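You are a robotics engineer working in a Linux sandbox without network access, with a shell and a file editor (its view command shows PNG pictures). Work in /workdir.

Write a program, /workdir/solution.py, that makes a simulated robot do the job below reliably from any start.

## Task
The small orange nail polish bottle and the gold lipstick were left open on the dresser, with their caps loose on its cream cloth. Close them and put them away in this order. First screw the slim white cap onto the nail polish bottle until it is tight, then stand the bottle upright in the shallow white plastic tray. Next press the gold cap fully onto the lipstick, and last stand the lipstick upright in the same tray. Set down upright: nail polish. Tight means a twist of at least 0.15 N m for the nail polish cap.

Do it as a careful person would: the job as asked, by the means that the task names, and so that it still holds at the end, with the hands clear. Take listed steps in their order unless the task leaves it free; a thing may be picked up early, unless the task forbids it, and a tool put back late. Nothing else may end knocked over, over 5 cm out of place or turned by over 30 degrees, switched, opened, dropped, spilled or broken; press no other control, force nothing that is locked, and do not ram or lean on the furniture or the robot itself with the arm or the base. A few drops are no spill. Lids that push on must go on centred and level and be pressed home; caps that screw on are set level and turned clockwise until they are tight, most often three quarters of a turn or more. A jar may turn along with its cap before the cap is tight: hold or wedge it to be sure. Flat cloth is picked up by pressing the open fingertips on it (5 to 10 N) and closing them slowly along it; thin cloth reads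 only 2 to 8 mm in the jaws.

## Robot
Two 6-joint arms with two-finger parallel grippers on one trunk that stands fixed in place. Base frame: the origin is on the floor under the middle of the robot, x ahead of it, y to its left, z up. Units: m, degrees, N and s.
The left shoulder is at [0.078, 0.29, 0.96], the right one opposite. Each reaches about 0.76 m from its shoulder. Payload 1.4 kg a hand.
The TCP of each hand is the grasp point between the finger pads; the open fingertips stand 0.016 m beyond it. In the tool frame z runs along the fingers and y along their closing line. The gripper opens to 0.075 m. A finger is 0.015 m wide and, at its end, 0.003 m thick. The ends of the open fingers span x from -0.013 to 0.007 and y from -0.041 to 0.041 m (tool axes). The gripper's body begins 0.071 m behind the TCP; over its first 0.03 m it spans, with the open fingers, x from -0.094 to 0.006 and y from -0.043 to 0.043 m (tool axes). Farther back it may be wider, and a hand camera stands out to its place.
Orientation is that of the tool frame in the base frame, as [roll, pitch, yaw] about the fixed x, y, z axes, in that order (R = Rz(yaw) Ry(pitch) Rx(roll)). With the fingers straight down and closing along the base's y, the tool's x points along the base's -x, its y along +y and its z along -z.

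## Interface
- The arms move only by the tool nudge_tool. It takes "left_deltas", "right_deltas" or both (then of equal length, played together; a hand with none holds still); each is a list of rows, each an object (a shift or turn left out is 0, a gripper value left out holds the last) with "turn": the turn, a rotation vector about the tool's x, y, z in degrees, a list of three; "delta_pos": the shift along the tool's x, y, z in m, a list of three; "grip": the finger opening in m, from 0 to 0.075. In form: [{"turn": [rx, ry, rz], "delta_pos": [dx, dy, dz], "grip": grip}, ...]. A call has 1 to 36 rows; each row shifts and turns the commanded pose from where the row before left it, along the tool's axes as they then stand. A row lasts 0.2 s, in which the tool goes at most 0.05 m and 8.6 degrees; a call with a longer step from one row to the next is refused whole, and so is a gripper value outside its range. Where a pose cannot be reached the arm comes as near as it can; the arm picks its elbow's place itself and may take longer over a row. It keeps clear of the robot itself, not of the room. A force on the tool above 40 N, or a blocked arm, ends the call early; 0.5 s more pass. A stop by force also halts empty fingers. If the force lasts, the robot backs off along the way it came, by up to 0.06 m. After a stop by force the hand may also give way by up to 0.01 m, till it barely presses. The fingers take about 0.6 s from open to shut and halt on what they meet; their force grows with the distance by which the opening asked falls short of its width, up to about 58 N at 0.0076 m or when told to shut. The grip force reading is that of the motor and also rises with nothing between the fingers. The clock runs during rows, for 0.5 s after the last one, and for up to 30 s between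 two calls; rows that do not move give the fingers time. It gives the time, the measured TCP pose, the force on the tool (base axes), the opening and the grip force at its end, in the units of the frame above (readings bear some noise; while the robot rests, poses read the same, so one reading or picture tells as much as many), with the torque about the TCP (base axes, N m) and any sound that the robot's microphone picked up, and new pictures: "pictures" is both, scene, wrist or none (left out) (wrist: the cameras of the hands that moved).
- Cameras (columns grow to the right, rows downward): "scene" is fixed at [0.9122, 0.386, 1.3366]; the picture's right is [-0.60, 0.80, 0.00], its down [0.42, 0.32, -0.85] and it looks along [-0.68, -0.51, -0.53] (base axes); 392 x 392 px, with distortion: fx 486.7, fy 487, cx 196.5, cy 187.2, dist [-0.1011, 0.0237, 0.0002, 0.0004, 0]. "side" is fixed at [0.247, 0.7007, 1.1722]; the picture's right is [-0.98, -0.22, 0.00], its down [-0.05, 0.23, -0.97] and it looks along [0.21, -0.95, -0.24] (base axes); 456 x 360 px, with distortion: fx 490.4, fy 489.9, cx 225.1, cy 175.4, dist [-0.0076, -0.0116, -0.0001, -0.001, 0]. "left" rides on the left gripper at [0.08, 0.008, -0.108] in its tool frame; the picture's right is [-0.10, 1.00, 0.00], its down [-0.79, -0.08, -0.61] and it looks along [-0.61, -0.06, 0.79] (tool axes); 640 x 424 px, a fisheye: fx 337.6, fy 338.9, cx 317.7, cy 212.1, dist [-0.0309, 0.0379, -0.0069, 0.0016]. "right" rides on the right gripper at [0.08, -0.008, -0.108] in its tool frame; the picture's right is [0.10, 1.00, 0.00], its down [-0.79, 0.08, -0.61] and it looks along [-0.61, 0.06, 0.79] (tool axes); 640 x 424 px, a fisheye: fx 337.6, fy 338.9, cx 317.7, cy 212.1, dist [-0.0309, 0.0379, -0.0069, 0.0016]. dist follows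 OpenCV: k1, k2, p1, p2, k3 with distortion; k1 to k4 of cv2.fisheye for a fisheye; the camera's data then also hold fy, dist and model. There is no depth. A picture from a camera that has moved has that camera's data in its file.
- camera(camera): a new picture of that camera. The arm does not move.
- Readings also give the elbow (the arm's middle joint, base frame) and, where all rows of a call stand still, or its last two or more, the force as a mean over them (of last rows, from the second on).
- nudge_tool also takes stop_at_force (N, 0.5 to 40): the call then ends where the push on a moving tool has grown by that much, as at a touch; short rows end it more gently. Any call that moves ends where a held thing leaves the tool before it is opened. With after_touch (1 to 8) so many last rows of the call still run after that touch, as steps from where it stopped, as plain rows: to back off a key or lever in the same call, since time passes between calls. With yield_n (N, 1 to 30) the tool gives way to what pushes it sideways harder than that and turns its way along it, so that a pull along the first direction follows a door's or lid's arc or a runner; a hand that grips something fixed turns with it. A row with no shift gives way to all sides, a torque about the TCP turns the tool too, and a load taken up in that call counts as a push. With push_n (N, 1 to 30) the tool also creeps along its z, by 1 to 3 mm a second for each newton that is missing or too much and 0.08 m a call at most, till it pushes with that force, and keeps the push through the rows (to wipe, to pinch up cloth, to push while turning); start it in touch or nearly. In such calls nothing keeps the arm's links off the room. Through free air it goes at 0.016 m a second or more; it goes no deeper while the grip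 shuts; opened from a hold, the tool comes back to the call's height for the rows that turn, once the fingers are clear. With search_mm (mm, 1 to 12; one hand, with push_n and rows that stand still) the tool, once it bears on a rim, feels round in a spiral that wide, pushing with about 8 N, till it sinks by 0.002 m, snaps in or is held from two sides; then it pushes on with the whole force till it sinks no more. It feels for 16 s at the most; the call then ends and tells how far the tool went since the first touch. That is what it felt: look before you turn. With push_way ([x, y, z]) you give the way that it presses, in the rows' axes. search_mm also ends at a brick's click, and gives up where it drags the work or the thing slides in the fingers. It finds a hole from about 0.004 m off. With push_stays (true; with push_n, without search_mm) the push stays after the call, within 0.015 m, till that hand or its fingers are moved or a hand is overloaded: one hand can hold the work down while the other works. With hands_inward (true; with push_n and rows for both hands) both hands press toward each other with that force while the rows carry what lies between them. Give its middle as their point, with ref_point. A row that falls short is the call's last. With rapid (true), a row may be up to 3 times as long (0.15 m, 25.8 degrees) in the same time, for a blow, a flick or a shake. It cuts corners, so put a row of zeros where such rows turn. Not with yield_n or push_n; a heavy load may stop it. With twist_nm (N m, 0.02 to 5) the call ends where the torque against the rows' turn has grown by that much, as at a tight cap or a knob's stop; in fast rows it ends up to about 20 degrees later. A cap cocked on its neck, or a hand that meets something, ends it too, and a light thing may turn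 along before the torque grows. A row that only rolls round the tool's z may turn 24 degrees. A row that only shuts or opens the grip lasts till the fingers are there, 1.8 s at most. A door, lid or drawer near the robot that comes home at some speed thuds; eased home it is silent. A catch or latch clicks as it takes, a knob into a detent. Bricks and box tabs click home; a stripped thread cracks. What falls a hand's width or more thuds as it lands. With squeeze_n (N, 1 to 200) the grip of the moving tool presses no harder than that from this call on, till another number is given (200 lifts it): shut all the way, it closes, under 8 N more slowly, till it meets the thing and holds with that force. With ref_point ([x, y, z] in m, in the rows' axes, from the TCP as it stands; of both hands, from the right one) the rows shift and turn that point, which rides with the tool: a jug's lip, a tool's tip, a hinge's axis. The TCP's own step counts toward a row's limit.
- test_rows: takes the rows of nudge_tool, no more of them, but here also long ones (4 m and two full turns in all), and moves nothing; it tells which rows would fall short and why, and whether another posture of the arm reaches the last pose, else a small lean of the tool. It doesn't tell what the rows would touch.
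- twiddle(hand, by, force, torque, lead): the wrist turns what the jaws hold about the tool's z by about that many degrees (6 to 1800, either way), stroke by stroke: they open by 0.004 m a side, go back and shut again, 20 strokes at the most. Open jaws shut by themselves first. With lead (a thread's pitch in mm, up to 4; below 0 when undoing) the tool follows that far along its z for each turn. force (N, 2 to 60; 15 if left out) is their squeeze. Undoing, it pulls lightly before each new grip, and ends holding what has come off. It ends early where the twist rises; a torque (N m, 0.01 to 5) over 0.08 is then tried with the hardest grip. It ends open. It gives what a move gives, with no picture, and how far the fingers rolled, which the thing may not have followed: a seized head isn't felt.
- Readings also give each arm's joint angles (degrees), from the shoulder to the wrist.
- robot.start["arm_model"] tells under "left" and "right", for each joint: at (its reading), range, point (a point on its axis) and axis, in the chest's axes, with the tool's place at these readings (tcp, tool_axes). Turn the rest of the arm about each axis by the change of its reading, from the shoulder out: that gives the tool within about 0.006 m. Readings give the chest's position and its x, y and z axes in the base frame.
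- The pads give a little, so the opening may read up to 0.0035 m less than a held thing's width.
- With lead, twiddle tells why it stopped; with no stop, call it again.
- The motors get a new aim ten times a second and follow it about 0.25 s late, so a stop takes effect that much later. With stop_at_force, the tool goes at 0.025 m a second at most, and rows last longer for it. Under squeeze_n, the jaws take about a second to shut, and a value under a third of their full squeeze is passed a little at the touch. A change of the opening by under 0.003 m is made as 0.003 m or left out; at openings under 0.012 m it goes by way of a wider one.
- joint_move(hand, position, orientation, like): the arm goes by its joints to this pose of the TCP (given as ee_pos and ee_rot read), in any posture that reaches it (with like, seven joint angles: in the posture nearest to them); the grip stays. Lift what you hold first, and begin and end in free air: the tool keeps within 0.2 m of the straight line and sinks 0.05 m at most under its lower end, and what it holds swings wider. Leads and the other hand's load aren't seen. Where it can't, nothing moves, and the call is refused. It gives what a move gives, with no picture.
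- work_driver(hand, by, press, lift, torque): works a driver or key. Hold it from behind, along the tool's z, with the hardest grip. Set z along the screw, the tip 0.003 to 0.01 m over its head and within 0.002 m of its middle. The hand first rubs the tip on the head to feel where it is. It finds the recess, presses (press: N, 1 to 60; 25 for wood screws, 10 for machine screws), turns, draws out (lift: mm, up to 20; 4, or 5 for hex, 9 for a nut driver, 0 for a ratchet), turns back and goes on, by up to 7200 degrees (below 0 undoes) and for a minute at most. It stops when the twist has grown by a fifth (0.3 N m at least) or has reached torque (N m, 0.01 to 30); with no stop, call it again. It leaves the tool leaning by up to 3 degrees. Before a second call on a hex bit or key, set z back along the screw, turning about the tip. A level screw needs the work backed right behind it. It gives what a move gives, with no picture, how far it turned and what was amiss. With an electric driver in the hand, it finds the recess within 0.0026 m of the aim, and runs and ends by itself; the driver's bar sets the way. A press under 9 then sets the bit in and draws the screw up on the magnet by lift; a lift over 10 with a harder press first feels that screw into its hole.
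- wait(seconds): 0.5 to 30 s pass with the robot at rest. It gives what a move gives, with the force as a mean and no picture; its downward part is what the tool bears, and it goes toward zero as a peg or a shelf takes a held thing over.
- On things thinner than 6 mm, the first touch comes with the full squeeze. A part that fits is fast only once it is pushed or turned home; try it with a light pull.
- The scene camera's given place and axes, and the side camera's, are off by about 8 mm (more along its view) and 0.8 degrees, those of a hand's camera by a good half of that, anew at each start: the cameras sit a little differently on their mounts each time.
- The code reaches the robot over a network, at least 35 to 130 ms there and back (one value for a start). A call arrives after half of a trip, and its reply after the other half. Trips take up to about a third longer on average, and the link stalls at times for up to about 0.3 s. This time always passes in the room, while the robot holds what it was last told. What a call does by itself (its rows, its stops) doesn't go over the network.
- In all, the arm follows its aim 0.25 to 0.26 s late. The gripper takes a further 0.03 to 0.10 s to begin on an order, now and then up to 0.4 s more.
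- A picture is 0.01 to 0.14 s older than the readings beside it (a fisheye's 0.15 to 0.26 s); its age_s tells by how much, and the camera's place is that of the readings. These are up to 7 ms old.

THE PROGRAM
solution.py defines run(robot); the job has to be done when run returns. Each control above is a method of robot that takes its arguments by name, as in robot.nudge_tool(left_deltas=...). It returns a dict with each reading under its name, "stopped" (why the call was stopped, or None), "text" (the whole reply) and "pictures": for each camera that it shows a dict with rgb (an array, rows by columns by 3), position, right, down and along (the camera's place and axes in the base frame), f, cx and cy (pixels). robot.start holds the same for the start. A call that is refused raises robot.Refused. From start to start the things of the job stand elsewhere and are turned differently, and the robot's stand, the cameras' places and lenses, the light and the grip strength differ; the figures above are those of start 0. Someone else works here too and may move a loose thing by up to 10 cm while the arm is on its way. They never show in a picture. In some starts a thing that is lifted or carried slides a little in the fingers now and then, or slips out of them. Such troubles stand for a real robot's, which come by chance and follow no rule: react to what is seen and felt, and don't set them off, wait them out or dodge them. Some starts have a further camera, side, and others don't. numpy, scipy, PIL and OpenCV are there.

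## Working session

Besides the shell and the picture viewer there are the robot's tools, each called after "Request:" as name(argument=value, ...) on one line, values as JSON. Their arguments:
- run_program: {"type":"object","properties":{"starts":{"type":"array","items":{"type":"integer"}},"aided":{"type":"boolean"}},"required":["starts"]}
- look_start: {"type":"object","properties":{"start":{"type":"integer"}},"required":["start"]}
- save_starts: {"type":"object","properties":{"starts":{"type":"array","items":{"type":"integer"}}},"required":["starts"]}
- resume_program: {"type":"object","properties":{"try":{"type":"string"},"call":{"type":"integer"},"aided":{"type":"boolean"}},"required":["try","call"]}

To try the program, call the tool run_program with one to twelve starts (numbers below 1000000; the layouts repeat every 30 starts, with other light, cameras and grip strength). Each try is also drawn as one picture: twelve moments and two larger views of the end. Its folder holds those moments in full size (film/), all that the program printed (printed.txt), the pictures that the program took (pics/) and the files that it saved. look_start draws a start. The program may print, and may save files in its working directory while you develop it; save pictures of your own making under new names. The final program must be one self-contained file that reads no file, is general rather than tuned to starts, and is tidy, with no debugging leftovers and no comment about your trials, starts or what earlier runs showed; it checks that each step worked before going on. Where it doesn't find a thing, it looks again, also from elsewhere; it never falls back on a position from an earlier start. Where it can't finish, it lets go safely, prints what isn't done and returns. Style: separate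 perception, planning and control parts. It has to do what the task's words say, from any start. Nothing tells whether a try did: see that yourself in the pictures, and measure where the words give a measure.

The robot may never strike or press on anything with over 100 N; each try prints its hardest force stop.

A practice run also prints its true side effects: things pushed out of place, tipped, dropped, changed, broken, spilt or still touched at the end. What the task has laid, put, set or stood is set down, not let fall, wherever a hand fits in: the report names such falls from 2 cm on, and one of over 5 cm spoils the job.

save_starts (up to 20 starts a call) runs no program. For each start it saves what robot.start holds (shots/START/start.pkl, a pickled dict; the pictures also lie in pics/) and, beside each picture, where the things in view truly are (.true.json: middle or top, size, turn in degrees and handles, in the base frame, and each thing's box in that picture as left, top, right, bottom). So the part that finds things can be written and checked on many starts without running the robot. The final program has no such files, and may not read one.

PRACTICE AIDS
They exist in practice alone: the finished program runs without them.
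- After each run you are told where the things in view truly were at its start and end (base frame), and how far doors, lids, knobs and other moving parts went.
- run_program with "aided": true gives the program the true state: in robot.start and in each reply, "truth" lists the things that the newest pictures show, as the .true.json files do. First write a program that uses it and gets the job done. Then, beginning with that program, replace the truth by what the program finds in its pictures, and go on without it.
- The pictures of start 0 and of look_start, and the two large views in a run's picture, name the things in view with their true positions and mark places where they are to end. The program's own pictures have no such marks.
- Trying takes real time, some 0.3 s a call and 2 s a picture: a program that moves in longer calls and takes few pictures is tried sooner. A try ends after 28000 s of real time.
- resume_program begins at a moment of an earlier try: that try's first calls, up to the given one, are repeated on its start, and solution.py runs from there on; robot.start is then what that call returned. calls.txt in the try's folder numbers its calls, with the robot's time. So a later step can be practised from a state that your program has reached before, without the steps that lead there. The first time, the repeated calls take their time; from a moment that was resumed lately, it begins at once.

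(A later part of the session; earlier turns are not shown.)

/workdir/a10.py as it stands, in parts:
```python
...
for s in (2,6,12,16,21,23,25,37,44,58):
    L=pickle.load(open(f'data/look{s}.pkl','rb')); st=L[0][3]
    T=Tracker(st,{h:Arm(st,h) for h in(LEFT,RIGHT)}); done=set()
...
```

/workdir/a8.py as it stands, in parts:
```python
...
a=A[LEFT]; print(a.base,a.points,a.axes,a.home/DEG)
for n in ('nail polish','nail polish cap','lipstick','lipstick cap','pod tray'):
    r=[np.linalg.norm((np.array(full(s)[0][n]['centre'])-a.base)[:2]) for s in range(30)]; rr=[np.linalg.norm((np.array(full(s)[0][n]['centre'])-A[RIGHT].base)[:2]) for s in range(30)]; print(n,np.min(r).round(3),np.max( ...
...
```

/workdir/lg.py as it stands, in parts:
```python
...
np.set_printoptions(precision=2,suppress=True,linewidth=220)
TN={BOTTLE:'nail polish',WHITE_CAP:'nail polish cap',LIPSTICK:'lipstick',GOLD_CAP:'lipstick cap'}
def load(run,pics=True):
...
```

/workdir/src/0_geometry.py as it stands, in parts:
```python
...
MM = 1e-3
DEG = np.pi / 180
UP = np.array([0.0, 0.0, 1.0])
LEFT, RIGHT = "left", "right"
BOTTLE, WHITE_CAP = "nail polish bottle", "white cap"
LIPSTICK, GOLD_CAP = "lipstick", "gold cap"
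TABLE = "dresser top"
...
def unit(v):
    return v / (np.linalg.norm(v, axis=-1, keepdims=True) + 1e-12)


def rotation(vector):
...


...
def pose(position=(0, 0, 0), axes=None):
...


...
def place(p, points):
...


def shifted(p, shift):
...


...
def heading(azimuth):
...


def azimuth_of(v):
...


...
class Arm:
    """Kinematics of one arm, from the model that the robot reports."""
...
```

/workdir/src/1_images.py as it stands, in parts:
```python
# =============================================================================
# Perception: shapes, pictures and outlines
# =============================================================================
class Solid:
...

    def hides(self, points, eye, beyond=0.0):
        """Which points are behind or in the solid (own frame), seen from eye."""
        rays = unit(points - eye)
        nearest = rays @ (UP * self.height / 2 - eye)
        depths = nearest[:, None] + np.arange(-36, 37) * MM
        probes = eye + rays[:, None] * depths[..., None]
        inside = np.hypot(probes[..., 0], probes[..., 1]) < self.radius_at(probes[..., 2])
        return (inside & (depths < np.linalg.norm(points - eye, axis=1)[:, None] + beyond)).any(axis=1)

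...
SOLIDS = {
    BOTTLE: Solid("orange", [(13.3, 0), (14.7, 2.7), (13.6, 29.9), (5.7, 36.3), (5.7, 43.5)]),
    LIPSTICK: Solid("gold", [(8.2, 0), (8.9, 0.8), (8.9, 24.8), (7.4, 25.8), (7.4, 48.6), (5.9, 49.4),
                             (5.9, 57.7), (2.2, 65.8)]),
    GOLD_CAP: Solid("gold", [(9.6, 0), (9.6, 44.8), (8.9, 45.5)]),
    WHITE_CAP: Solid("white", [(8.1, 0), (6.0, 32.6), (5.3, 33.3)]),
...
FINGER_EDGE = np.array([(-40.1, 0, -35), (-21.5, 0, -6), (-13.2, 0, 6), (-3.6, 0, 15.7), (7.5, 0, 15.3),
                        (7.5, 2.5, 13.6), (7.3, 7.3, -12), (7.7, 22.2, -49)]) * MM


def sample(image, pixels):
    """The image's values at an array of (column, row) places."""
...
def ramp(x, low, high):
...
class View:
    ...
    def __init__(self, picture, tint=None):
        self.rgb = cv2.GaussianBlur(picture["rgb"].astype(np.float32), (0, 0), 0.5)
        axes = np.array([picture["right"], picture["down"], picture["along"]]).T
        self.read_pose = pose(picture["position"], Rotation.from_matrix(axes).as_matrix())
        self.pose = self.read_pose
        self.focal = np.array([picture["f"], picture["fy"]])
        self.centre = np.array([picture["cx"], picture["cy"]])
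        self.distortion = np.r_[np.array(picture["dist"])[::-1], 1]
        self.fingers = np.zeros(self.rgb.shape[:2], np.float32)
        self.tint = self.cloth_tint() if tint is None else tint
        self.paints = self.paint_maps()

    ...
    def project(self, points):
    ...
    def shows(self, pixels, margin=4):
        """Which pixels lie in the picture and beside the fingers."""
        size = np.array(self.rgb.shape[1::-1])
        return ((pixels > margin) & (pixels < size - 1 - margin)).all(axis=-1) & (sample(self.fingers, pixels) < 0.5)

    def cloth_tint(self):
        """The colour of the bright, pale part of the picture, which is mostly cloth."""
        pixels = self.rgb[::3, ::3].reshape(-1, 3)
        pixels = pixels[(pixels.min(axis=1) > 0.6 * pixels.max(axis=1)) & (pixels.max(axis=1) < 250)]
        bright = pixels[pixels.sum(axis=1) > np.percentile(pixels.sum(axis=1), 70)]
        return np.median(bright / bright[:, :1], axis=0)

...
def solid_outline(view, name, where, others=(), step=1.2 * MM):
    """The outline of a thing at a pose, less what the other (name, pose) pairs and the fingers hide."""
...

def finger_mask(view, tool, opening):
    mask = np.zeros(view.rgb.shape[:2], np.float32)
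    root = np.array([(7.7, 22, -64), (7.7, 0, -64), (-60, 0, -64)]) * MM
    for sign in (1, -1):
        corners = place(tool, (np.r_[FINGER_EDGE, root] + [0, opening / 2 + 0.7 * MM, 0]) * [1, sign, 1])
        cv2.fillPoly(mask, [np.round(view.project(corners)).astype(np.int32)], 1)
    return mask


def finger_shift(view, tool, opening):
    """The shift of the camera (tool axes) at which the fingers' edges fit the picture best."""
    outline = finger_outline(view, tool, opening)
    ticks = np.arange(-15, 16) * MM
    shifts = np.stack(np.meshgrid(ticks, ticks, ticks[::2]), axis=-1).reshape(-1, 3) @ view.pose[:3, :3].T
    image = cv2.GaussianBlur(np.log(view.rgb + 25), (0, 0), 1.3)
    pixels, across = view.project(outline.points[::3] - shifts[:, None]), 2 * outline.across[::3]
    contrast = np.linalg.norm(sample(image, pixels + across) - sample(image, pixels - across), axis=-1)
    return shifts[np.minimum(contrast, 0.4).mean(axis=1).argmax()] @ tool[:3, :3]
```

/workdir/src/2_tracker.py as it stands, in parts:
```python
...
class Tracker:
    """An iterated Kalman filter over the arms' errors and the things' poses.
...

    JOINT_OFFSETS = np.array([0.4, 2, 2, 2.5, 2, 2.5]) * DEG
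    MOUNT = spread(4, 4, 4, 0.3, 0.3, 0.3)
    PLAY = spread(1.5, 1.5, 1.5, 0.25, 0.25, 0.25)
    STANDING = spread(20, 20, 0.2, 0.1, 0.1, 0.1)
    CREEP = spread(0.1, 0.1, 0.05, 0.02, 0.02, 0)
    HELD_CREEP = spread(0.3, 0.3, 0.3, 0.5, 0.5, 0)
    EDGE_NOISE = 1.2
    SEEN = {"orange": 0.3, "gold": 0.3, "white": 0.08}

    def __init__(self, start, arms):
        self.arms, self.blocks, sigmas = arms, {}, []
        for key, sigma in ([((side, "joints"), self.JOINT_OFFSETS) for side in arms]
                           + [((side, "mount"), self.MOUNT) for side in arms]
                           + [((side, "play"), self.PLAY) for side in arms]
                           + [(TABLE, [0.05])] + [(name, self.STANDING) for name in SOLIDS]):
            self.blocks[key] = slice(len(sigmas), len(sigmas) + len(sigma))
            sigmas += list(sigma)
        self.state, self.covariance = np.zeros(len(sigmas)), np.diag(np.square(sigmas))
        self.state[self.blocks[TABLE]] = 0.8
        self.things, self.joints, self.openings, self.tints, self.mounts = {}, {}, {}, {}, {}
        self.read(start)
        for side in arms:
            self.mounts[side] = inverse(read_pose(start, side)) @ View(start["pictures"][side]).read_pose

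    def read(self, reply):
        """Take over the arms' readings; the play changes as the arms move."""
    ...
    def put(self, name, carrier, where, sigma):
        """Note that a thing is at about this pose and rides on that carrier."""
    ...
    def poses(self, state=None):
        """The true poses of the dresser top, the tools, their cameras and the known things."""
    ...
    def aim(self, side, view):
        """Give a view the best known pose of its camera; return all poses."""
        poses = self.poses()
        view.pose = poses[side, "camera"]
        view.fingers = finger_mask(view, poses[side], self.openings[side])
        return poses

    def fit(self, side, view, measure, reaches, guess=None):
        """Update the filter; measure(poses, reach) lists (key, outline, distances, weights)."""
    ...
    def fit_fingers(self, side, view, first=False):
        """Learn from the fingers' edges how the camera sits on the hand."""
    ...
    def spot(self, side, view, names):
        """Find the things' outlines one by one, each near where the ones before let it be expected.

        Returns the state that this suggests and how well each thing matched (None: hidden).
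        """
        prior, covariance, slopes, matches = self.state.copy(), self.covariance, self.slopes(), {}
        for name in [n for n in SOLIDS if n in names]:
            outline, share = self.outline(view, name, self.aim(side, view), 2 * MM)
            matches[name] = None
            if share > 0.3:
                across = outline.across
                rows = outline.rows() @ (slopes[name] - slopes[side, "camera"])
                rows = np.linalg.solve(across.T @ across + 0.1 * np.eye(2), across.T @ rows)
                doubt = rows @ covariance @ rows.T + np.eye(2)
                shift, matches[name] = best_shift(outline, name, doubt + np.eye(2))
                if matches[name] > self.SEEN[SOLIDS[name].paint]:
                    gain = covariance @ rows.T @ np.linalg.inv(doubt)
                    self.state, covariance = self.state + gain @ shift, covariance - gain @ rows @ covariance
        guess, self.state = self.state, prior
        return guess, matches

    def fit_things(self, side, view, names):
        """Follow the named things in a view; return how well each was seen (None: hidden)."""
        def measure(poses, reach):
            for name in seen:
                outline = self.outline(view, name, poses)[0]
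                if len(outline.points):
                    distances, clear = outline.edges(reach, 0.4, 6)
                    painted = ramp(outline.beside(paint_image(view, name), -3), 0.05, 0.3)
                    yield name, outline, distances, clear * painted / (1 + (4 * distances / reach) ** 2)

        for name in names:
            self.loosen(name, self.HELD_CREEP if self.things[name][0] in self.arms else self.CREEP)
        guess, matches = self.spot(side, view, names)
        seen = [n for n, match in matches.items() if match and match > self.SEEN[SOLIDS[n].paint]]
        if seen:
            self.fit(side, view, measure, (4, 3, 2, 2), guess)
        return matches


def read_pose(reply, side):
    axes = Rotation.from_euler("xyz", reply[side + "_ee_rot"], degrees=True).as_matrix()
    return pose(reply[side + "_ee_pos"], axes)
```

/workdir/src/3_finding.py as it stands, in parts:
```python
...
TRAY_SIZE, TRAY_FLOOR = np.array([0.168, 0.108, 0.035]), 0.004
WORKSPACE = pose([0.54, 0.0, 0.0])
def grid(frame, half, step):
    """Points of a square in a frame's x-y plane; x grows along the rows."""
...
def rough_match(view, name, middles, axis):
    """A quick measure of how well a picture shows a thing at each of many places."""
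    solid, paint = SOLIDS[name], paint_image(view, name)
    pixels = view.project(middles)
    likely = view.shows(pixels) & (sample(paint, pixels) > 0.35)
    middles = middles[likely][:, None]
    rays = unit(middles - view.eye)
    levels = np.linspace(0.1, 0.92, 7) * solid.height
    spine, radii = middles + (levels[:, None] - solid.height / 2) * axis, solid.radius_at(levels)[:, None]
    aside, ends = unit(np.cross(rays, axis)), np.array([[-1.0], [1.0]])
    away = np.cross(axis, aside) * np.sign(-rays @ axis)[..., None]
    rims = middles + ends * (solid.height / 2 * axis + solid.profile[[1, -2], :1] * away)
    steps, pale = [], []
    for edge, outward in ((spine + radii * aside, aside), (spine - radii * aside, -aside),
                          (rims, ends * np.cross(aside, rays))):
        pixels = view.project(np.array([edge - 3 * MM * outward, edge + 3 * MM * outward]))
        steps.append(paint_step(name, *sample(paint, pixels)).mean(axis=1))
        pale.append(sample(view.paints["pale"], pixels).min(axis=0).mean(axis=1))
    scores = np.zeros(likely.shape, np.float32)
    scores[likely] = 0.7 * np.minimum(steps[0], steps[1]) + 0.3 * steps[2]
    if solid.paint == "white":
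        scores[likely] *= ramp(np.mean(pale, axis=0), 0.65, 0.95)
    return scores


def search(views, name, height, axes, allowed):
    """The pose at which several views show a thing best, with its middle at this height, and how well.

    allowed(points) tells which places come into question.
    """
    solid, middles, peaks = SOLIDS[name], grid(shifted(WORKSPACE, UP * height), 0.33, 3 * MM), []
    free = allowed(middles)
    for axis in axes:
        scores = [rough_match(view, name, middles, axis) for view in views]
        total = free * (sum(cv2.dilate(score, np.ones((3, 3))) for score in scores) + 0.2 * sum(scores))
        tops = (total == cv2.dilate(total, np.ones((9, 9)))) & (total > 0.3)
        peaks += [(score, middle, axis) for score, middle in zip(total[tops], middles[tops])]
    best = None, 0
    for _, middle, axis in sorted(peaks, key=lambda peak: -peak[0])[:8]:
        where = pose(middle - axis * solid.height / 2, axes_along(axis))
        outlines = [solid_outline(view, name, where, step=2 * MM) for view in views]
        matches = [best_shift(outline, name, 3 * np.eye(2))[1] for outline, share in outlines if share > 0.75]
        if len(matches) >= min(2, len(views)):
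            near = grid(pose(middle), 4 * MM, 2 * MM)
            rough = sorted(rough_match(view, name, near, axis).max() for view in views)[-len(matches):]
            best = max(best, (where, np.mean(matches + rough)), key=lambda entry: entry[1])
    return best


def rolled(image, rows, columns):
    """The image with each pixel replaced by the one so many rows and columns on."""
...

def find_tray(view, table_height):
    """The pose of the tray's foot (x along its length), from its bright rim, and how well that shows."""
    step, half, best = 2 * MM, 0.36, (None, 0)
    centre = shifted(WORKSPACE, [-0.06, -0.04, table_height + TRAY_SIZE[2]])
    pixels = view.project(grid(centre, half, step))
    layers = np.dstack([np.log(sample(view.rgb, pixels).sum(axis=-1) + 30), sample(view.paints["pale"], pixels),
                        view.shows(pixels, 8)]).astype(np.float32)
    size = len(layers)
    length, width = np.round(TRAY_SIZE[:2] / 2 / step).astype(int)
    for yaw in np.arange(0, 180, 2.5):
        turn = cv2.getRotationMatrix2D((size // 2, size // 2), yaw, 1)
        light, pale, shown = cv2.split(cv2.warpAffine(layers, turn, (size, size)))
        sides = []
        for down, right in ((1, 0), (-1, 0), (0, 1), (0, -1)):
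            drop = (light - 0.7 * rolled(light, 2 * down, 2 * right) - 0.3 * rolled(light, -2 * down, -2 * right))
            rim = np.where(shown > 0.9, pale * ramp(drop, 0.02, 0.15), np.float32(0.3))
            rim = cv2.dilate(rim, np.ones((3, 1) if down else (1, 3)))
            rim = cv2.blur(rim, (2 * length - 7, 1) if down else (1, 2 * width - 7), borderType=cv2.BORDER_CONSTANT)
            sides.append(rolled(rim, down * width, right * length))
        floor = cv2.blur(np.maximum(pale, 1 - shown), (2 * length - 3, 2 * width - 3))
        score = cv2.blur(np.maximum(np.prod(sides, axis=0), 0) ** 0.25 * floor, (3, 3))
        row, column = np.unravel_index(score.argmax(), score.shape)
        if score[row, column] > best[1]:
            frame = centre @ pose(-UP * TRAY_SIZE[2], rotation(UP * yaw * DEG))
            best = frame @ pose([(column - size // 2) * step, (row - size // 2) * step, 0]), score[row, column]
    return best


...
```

View /workdir/pics/a.png

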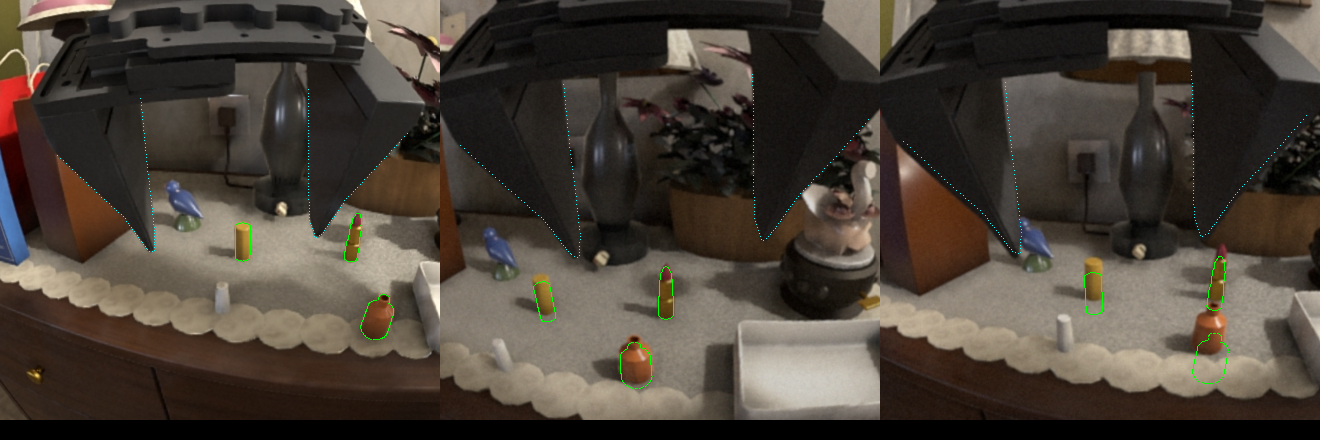

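```bash
cd /workdir && python3 - <<'EOF'
s=open('src/1_images.py').read()
s=s.replace("self.fingers = np.zeros(self.rgb.shape[:2], np.float32)","self.hidden = np.zeros(self.rgb.shape[:2], np.float32)")
s=s.replace('''        """Which pixels lie in the picture and beside the fingers."""''','''        """Which pixels lie in the picture and beside the hands."""''').replace("sample(self.fingers, pixels)","sample(self.hidden, pixels)")
s=s.replace('''    def cloth_tint(self):''','''    def cover(self, bodies):
        """A mask of the pixels that some convex bodies, each given by its corners, take up."""
        mask = np.zeros(self.rgb.shape[:2], np.float32)
        for corners in bodies:
            if (unit(corners - self.eye) @ self.pose[:3, 2]).min() > 0.1:
                hull = cv2.convexHull(np.round(self.project(corners)).astype(np.int32))
                cv2.fillConvexPoly(mask, hull, 1)
        return mask

    def cloth_tint(self):''')
a=s.index("def finger_mask"); b=s.index("def finger_shift")
s=s[:a]+'''def hand_corners(tool, opening):
    """The corners of each finger and of the gripper's body."""
    finger = np.r_[FINGER_EDGE, FINGER_ROOT] + [0, opening / 2, 0]
    return [place(tool, corners) for corners in (finger, finger * [1, -1, 1], GRIPPER_BODY)]


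def finger_mask(view, tool, opening):
    """The pixels that a hand's fingers take up in its own camera."""
    mask = np.zeros(view.rgb.shape[:2], np.float32)
    for corners in hand_corners(tool, opening + 1.4 * MM)[:2]:
        cv2.fillPoly(mask, [np.round(view.project(corners)).astype(np.int32)], 1)
    return mask


'''+s[b:]
s=s.replace('''(7.3, 7.3, -12), (7.7, 22.2, -49)]) * MM
''','''(7.3, 7.3, -12), (7.7, 22.2, -49)]) * MM
FINGER_ROOT = np.array([(7.7, 22, -64), (7.7, 0, -64), (-60, 0, -64)]) * MM
GRIPPER_BODY = np.array([(x, y, z) for x in (-94, 6) for y in (-43, 43) for z in (-101, -71)]) * MM
''')
s=s.replace('''    def hides(self, points, eye, beyond=0.0):''','''    def corners(self, grown=0.0):
        return np.array([heading(angle) * (r + grown) + UP * z
                         for r, z in self.profile[1:-1] for angle in np.arange(12) * 30 * DEG])

    def hides(self, points, eye, beyond=0.0):''')
open('src/1_images.py','w').write(s)

s=open('src/2_tracker.py').read()
s=s.replace('''        view.fingers = finger_mask(view, poses[side], self.openings[side])
''','''        other = view.cover(hand_corners(poses[OTHER[side]], self.openings[OTHER[side]]))
        view.hidden = finger_mask(view, poses[side], self.openings[side]) + cv2.dilate(other, np.ones((5, 5)))
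''')
s=s.replace('''        self.state, self.covariance = np.zeros(len(sigmas)), np.diag(np.square(sigmas))
''','''        self.first_doubt = np.diag(np.square(sigmas))
        self.state, self.covariance = np.zeros(len(sigmas)), self.first_doubt.copy()
''')
s=s.replace('''

def read_pose(''','''
    def refit(self, shots):
        """Start over from the present estimate with some (side, readings, view) shots of things at rest.

        The first fit of each was made about a poor guess.
        """
        self.covariance = self.first_doubt.copy()
        for side, reply, view in shots:
            self.read(reply)
            self.fit_fingers(side, view)
            self.fit_things(side, view, list(self.things))


def read_pose(''')
s=s.replace('''SEEN = {"orange": 0.3, "gold": 0.3, "white": 0.08}''','''SEEN = 0.4''').replace("self.SEEN[SOLIDS[name].paint]","self.SEEN").replace("self.SEEN[SOLIDS[n].paint]","self.SEEN")
s=s.replace("self.fit(side, view, measure, (4, 3, 2, 2), guess)","self.fit(side, view, measure, (4, 4, 3, 2, 2), guess)")
open('src/2_tracker.py','w').write(s)

s=open('src/0_geometry.py').read()
s=s.replace('''LEFT, RIGHT = "left", "right"
''','''LEFT, RIGHT = "left", "right"
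OTHER = {LEFT: RIGHT, RIGHT: LEFT}
''')
open('src/0_geometry.py','w').write(s)

s=open('src/3_finding.py').read()
s=s.replace('''        scores[likely] *= ramp(np.mean(pale, axis=0), 0.65, 0.95)
''','''        scores[likely] *= ramp(np.mean(pale, axis=0), 0.65, 0.95)
    if name == LIPSTICK:
        scores[likely] *= ramp(sample(view.paints["pink"], view.project(spine[:, -2:])).max(axis=1), 0.1, 0.5)
''')
s=s.replace('''def search(views, name, height, axes, allowed):''','''def search(views, name, height, axes, known):''').replace('''    allowed(points) tells which places come into question.
''','''    known lists the (name, pose) pairs of other things, which it is not to be taken for.
''').replace('''    free = allowed(middles)
''','''    bodies = [place(there, SOLIDS[other].corners(1 * MM)) for other, there in known]
    frees = [1 - sample(view.cover(bodies), view.project(middles)) for view in views]
''').replace("scores = [rough_match(view, name, middles, axis) for view in views]","scores = [rough_match(view, name, middles, axis) * free for view, free in zip(views, frees)]").replace("total = free * (sum(cv2.dilate(score, np.ones((3, 3))) for score in scores) + 0.2 * sum(scores))","total = sum(cv2.dilate(score, np.ones((3, 3))) for score in scores) + 0.2 * sum(scores)").replace("solid_outline(view, name, where, step=2 * MM)","solid_outline(view, name, where, known, 2 * MM)")
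a=s.index("def find_tray")
s=s[:a]+'''def from_above(view, frame, half, step):
    """A square of a plane as a view shows it; the layers are brightness (log), paleness and whether it is seen."""
    pixels = view.project(grid(frame, half, step))
    light = np.log(sample(view.rgb, pixels).sum(axis=-1) + 30)
    return np.dstack([light, sample(view.paints["pale"], pixels), view.shows(pixels, 8)]).astype(np.float32)


def turned_layers(image, degrees):
    size = len(image)
    return cv2.split(cv2.warpAffine(image, cv2.getRotationMatrix2D((size // 2, size // 2), degrees, 1), (size, size)))


def find_tray(views, table_height):
    """The pose of the tray's foot (x along its length), from its bright rim, and how well that shows."""
    step, best = 2 * MM, (None, 0)
    centre = shifted(WORKSPACE, [-0.08, -0.06, table_height + TRAY_SIZE[2]])
    images = [from_above(view, centre, 0.34, step) for view in views]
    length, width = np.round(TRAY_SIZE[:2] / 2 / step).astype(int)
    for yaw in np.arange(0, 180, 2.5):
        layers, score = [turned_layers(image, yaw) for image in images], 1
        count = sum(shown for _, _, shown in layers) + 0.1
        for down, right in ((1, 0), (-1, 0), (0, 1), (0, -1)):
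            rim = 0.03
            for light, pale, shown in layers:
                drop = light - 0.7 * rolled(light, 2 * down, 2 * right) - 0.3 * rolled(light, -2 * down, -2 * right)
                rim += shown * cv2.dilate(pale * ramp(drop, 0.02, 0.15), np.ones((3, 1) if down else (1, 3)))
            side = (2 * length - 7, 1) if down else (1, 2 * width - 7)
            score *= rolled(cv2.blur(rim / count, side, borderType=cv2.BORDER_CONSTANT), down * width, right * length)
        floor = cv2.blur((sum(pale * shown for _, pale, shown in layers) + 0.1) / count, (2 * length - 3, 2 * width - 3))
        score = cv2.blur(np.maximum(score, 0) ** 0.25 * floor, (3, 3))
        if score.max() > best[1]:
            y, x = (np.array(np.unravel_index(score.argmax(), score.shape)) - len(score) // 2) * step
            best = centre @ pose(axes=rotation(UP * yaw * DEG)) @ pose([x, y, -TRAY_SIZE[2]]), score.max()
    return best


def find_hem(views, near):
    """A frame on the cloth's hem that faces the robot (x points onto the cloth), and how well the hem shows."""
    step, half, best = 3 * MM, 0.3, (None, 0)
    images = [from_above(view, pose(near), half, step) for view in views]
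    for azimuth in azimuth_of(near) / DEG + np.arange(-75, 76):
        drops, count = 0, 0.1
        for light, pale, shown in (turned_layers(image, azimuth) for image in images):
            both = shown[:, 6:] * shown[:, :-6]
            drops, count = drops + both * pale[:, 6:] * ramp(light[:, 6:] - light[:, :-6], 0.1, 0.8), count + both
        hem = np.convolve((drops / count)[45:-45, :len(count) // 2].mean(axis=0), np.ones(5) / 5, "same")
        if hem.max() > best[1]:
            best = pose(near, rotation(UP * azimuth * DEG)) @ pose([(hem.argmax() + 3) * step - half, 0, 0]), hem.max()
    return best


'''
open('src/3_finding.py','w').write(s)
EOF
cat > a9.py <<'EOF'
from lg import *
import time
for s in (2,6,12,16,21,23,25,37,44,58):
    L=pickle.load(open(f'data/look{s}.pkl','rb')); st=L[0][3]
    T=Tracker(st,{h:Arm(st,h) for h in(LEFT,RIGHT)}); done=set()
    TR={t['name']:t for l in L for t in l[3].get('truth',[]) if 'centre' in t}; tr={k:np.array(t['centre']) for k,t in TR.items()}; out=[]; o2=[]; o3=[]; V=[]; S=[]; o4=[]
    nrm=heading(TR['lace runner']['yaw']*DEG)
    known=lambda:[(k,T[k]) for k in T.things]
    for n,name,kw,o in L[1:]:
        if name!='camera': T.read(o); last=o; continue
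        (h,p),=o['pictures'].items(); v=T.view(h,p); T.tints.setdefault(h,v.tint); T.fit_fingers(h,v,h not in done); done.add(h)
        if T.things: m=T.fit_things(h,v,list(T.things)); o4.append(' '.join('%.2f'%(x or 0) for x in m.values()))
        V.append(v); S.append((h,last,v)); new=0
        for nm in (BOTTLE,LIPSTICK,GOLD_CAP,WHITE_CAP):
            if nm not in T.things and (nm!=WHITE_CAP or len(V)>2):
                w,sc=search(V[-3:] if nm==WHITE_CAP else [v],nm,T.table_height+SOLIDS[nm].height/2,[UP],known())
                out.append('%s %.2f %.0f'%(nm[:3],sc,-1 if w is None else np.linalg.norm(w[:2,3]-tr[TN[nm]][:2])*1e3))
                if sc>0.7: T.put(nm,TABLE,w,T.STANDING); new=1
        if new or len(V)==2: T.refit(S)
        D=np.array([T[k][:2,3]-tr[TN[k]][:2] for k in T.things]); d=D.mean(0)
        if len(V)>2:
            t,sc=find_tray(V[-3:],T.table_height); o2.append('%.2f %.0fmm %.0f'%(sc,np.linalg.norm(t[:2,3]-d-tr['pod tray'][:2])*1e3,(azimuth_of(t[:3,0])/DEG-TR['pod tray']['yaw']+90)%180-90))
            t,sc=find_hem(V[-3:],np.mean([T[k][:3,3] for k in T.things],0)); o3.append('%.2f %.0fmm %.0f'%(sc,(t[:2,3]-d-tr['nail polish cap'][:2])@nrm[:2]*1e3,azimuth_of(t[:3,0])/DEG-TR['lace runner']['yaw']))
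    print(s,' '.join(out),'table %.3f'%T.table_height,(D*1e3).round().astype(int).tolist()); print('    tray',' | '.join(o2),'    hem',' | '.join(o3)); print('    ',' | '.join(o4))
EOF
time python3 a9.py
```

```text
2 nai 0.76 21 lip 0.97 27 gol 0.97 18 whi 0.94 13 table 0.800 [[-5, 2], [-2, 1], [-4, 5], [-6, 5]]
    tray 0.75 3mm -1 | 0.78 4mm -1 | 0.87 4mm -1 | 0.76 6mm -1     hem 0.73 -44mm -1 | 0.73 -44mm -1 | 0.68 -41mm 0 | 0.71 -44mm 0
     0.95 0.95 1.00 | 0.91 0.96 0.99 | 0.97 0.95 1.00 0.92 | 0.89 0.94 0.98 0.78 | 0.98 0.78 0.99 0.87
6 nai 0.78 8 lip 0.93 18 gol 0.99 24 whi 0.96 1 table 0.791 [[-2, 0], [1, -1], [1, 3], [0, 3]]
    tray 0.47 27mm -88 | 0.70 8mm 2 | 0.41 382mm -43 | 0.50 15mm -0     hem 0.55 -33mm 3 | 0.69 -43mm 2 | 0.68 -40mm 2 | 0.44 -48mm 4
     0.89 0.93 0.83 | 0.47 0.95 1.00 | 0.84 0.93 0.99 0.96 | 0.80 0.90 0.95 0.84 | 0.77 0.00 0.00 0.79
12 nai 0.81 29 lip 0.92 49 gol 0.93 54 whi 0.92 14 table 0.798 [[-12, -3], [-11, -4], [-10, -3], [-11, -2]]
    tray 0.56 4mm -2 | 0.82 3mm 0 | 0.84 2mm 0 | 0.84 6mm 0     hem 0.76 -43mm 1 | 0.76 -43mm -0 | 0.74 -43mm -1 | 0.76 -43mm -0
     0.85 0.94 0.99 | 0.89 0.97 1.00 | 0.94 0.96 1.00 0.74 | 0.85 0.89 0.78 0.80 | 0.98 0.92 0.00 0.94
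16 nai 0.75 20 lip 0.97 21 gol 1.00 18 whi 0.62 15 whi 0.83 22 table 0.793 [[-4, 1], [-4, -4], [-1, -4], [0, -1]]
    tray 0.41 32mm 2 | 0.50 10mm -8 | 0.41 281mm 55 | 0.42 189mm -5     hem 0.60 -69mm 0 | 0.69 -36mm -4 | 0.60 -39mm -0 | 0.46 -66mm -5
     0.83 0.91 0.99 | 0.20 0.49 0.49 | 0.62 0.62 0.99 | 0.79 0.92 0.90 0.84 | 0.87 0.51 0.48 0.44
21 nai 0.91 19 lip 0.77 33 gol 0.93 18 whi 0.48 18 whi 0.60 401 whi 0.52 83 whi 0.45 210 table 0.777 [[-2, 26], [12, 22], [20, 24]]
    tray 0.41 242mm 42 | 0.49 378mm -48 | 0.49 376mm -48 | 0.40 375mm -58     hem 0.63 -5mm -2 | 0.78 -5mm -2 | 0.75 7mm -2 | 0.39 41mm -11
     0.96 0.52 0.28 | 0.08 0.28 0.28 | 0.17 0.34 0.33 | 0.11 0.87 0.22 | 0.41 0.00 0.00
23 nai 0.91 18 lip 0.94 19 gol 0.99 27 whi 0.80 10 table 0.796 [[-5, -4], [-4, -5], [-3, -3], [-5, -2]]
    tray 0.74 2mm -1 | 0.71 5mm -1 | 0.72 7mm -1 | 0.72 9mm 2     hem 0.84 -41mm 1 | 0.83 -41mm 1 | 0.84 -41mm 0 | 0.84 -41mm 0
     0.99 0.85 0.99 | 0.98 0.93 1.00 | 0.97 0.91 1.00 0.89 | 0.94 0.89 0.99 0.61 | 0.97 0.84 0.99 0.76
25 nai 0.90 5 lip 0.98 6 gol 1.00 8 whi 0.94 1 table 0.796 [[4, 2], [6, 1], [5, 4], [2, 4]]
    tray 0.82 2mm 0 | 0.89 2mm 0 | 0.89 3mm 0 | 0.76 7mm -2     hem 0.65 -39mm -0 | 0.65 -39mm -0 | 0.64 -39mm -0 | 0.77 -42mm 1
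     1.00 0.95 1.00 | 0.96 0.96 1.00 | 0.94 0.95 1.00 0.00 | 0.96 0.94 0.98 0.87 | 0.96 0.89 0.98 0.93
37 nai 0.00 -1 lip 0.95 5 gol 0.99 6 nai 0.90 8 whi 0.97 9 table 0.803 [[0, -6], [1, -5], [0, -5], [-1, -5]]
    tray 0.58 3mm 2 | 0.65 5mm -0 | 0.68 5mm -0 | 0.64 12mm -0     hem 0.25 -48mm -4 | 0.25 -48mm -4 | 0.61 -39mm 1 | 0.74 -42mm -0
     0.89 1.00 | 0.96 0.95 1.00 | 0.98 0.95 1.00 1.00 | 0.88 0.90 0.99 0.62 | 0.95 0.90 0.99 0.81
44 nai 0.89 12 lip 0.95 23 gol 0.99 21 whi 0.92 20 table 0.770 [[15, -1], [16, -1], [16, 1], [15, 1]]
    tray 0.50 11mm 1 | 0.69 5mm 1 | 0.42 359mm -84 | 0.40 313mm -54     hem 0.76 -44mm -2 | 0.76 -47mm -2 | 0.74 -38mm -1 | 0.44 -35mm 0
     0.89 0.93 0.51 | 0.89 0.95 0.98 | 0.94 0.96 0.99 0.95 | 0.88 0.90 0.96 0.47 | 0.28 0.00 0.00 0.55
58 nai 0.76 24 lip 0.97 20 gol 0.93 14 whi 0.87 4 table 0.800 [[-2, 1], [0, 1], [-1, 4], [-2, 3]]
    tray 0.51 4mm 3 | 0.81 5mm 0 | 0.80 5mm 3 | 0.66 0mm 0     hem 0.54 -39mm 2 | 0.53 -39mm 1 | 0.57 -40mm 1 | 0.75 -43mm 0
     0.87 0.95 0.99 | 0.88 0.97 0.98 | 0.74 0.95 0.97 0.00 | 0.86 0.93 0.99 0.59 | 0.82 0.92 1.00 0.89
real	0m54.948s
user	1m2.540s
sys	0m2.254s
```

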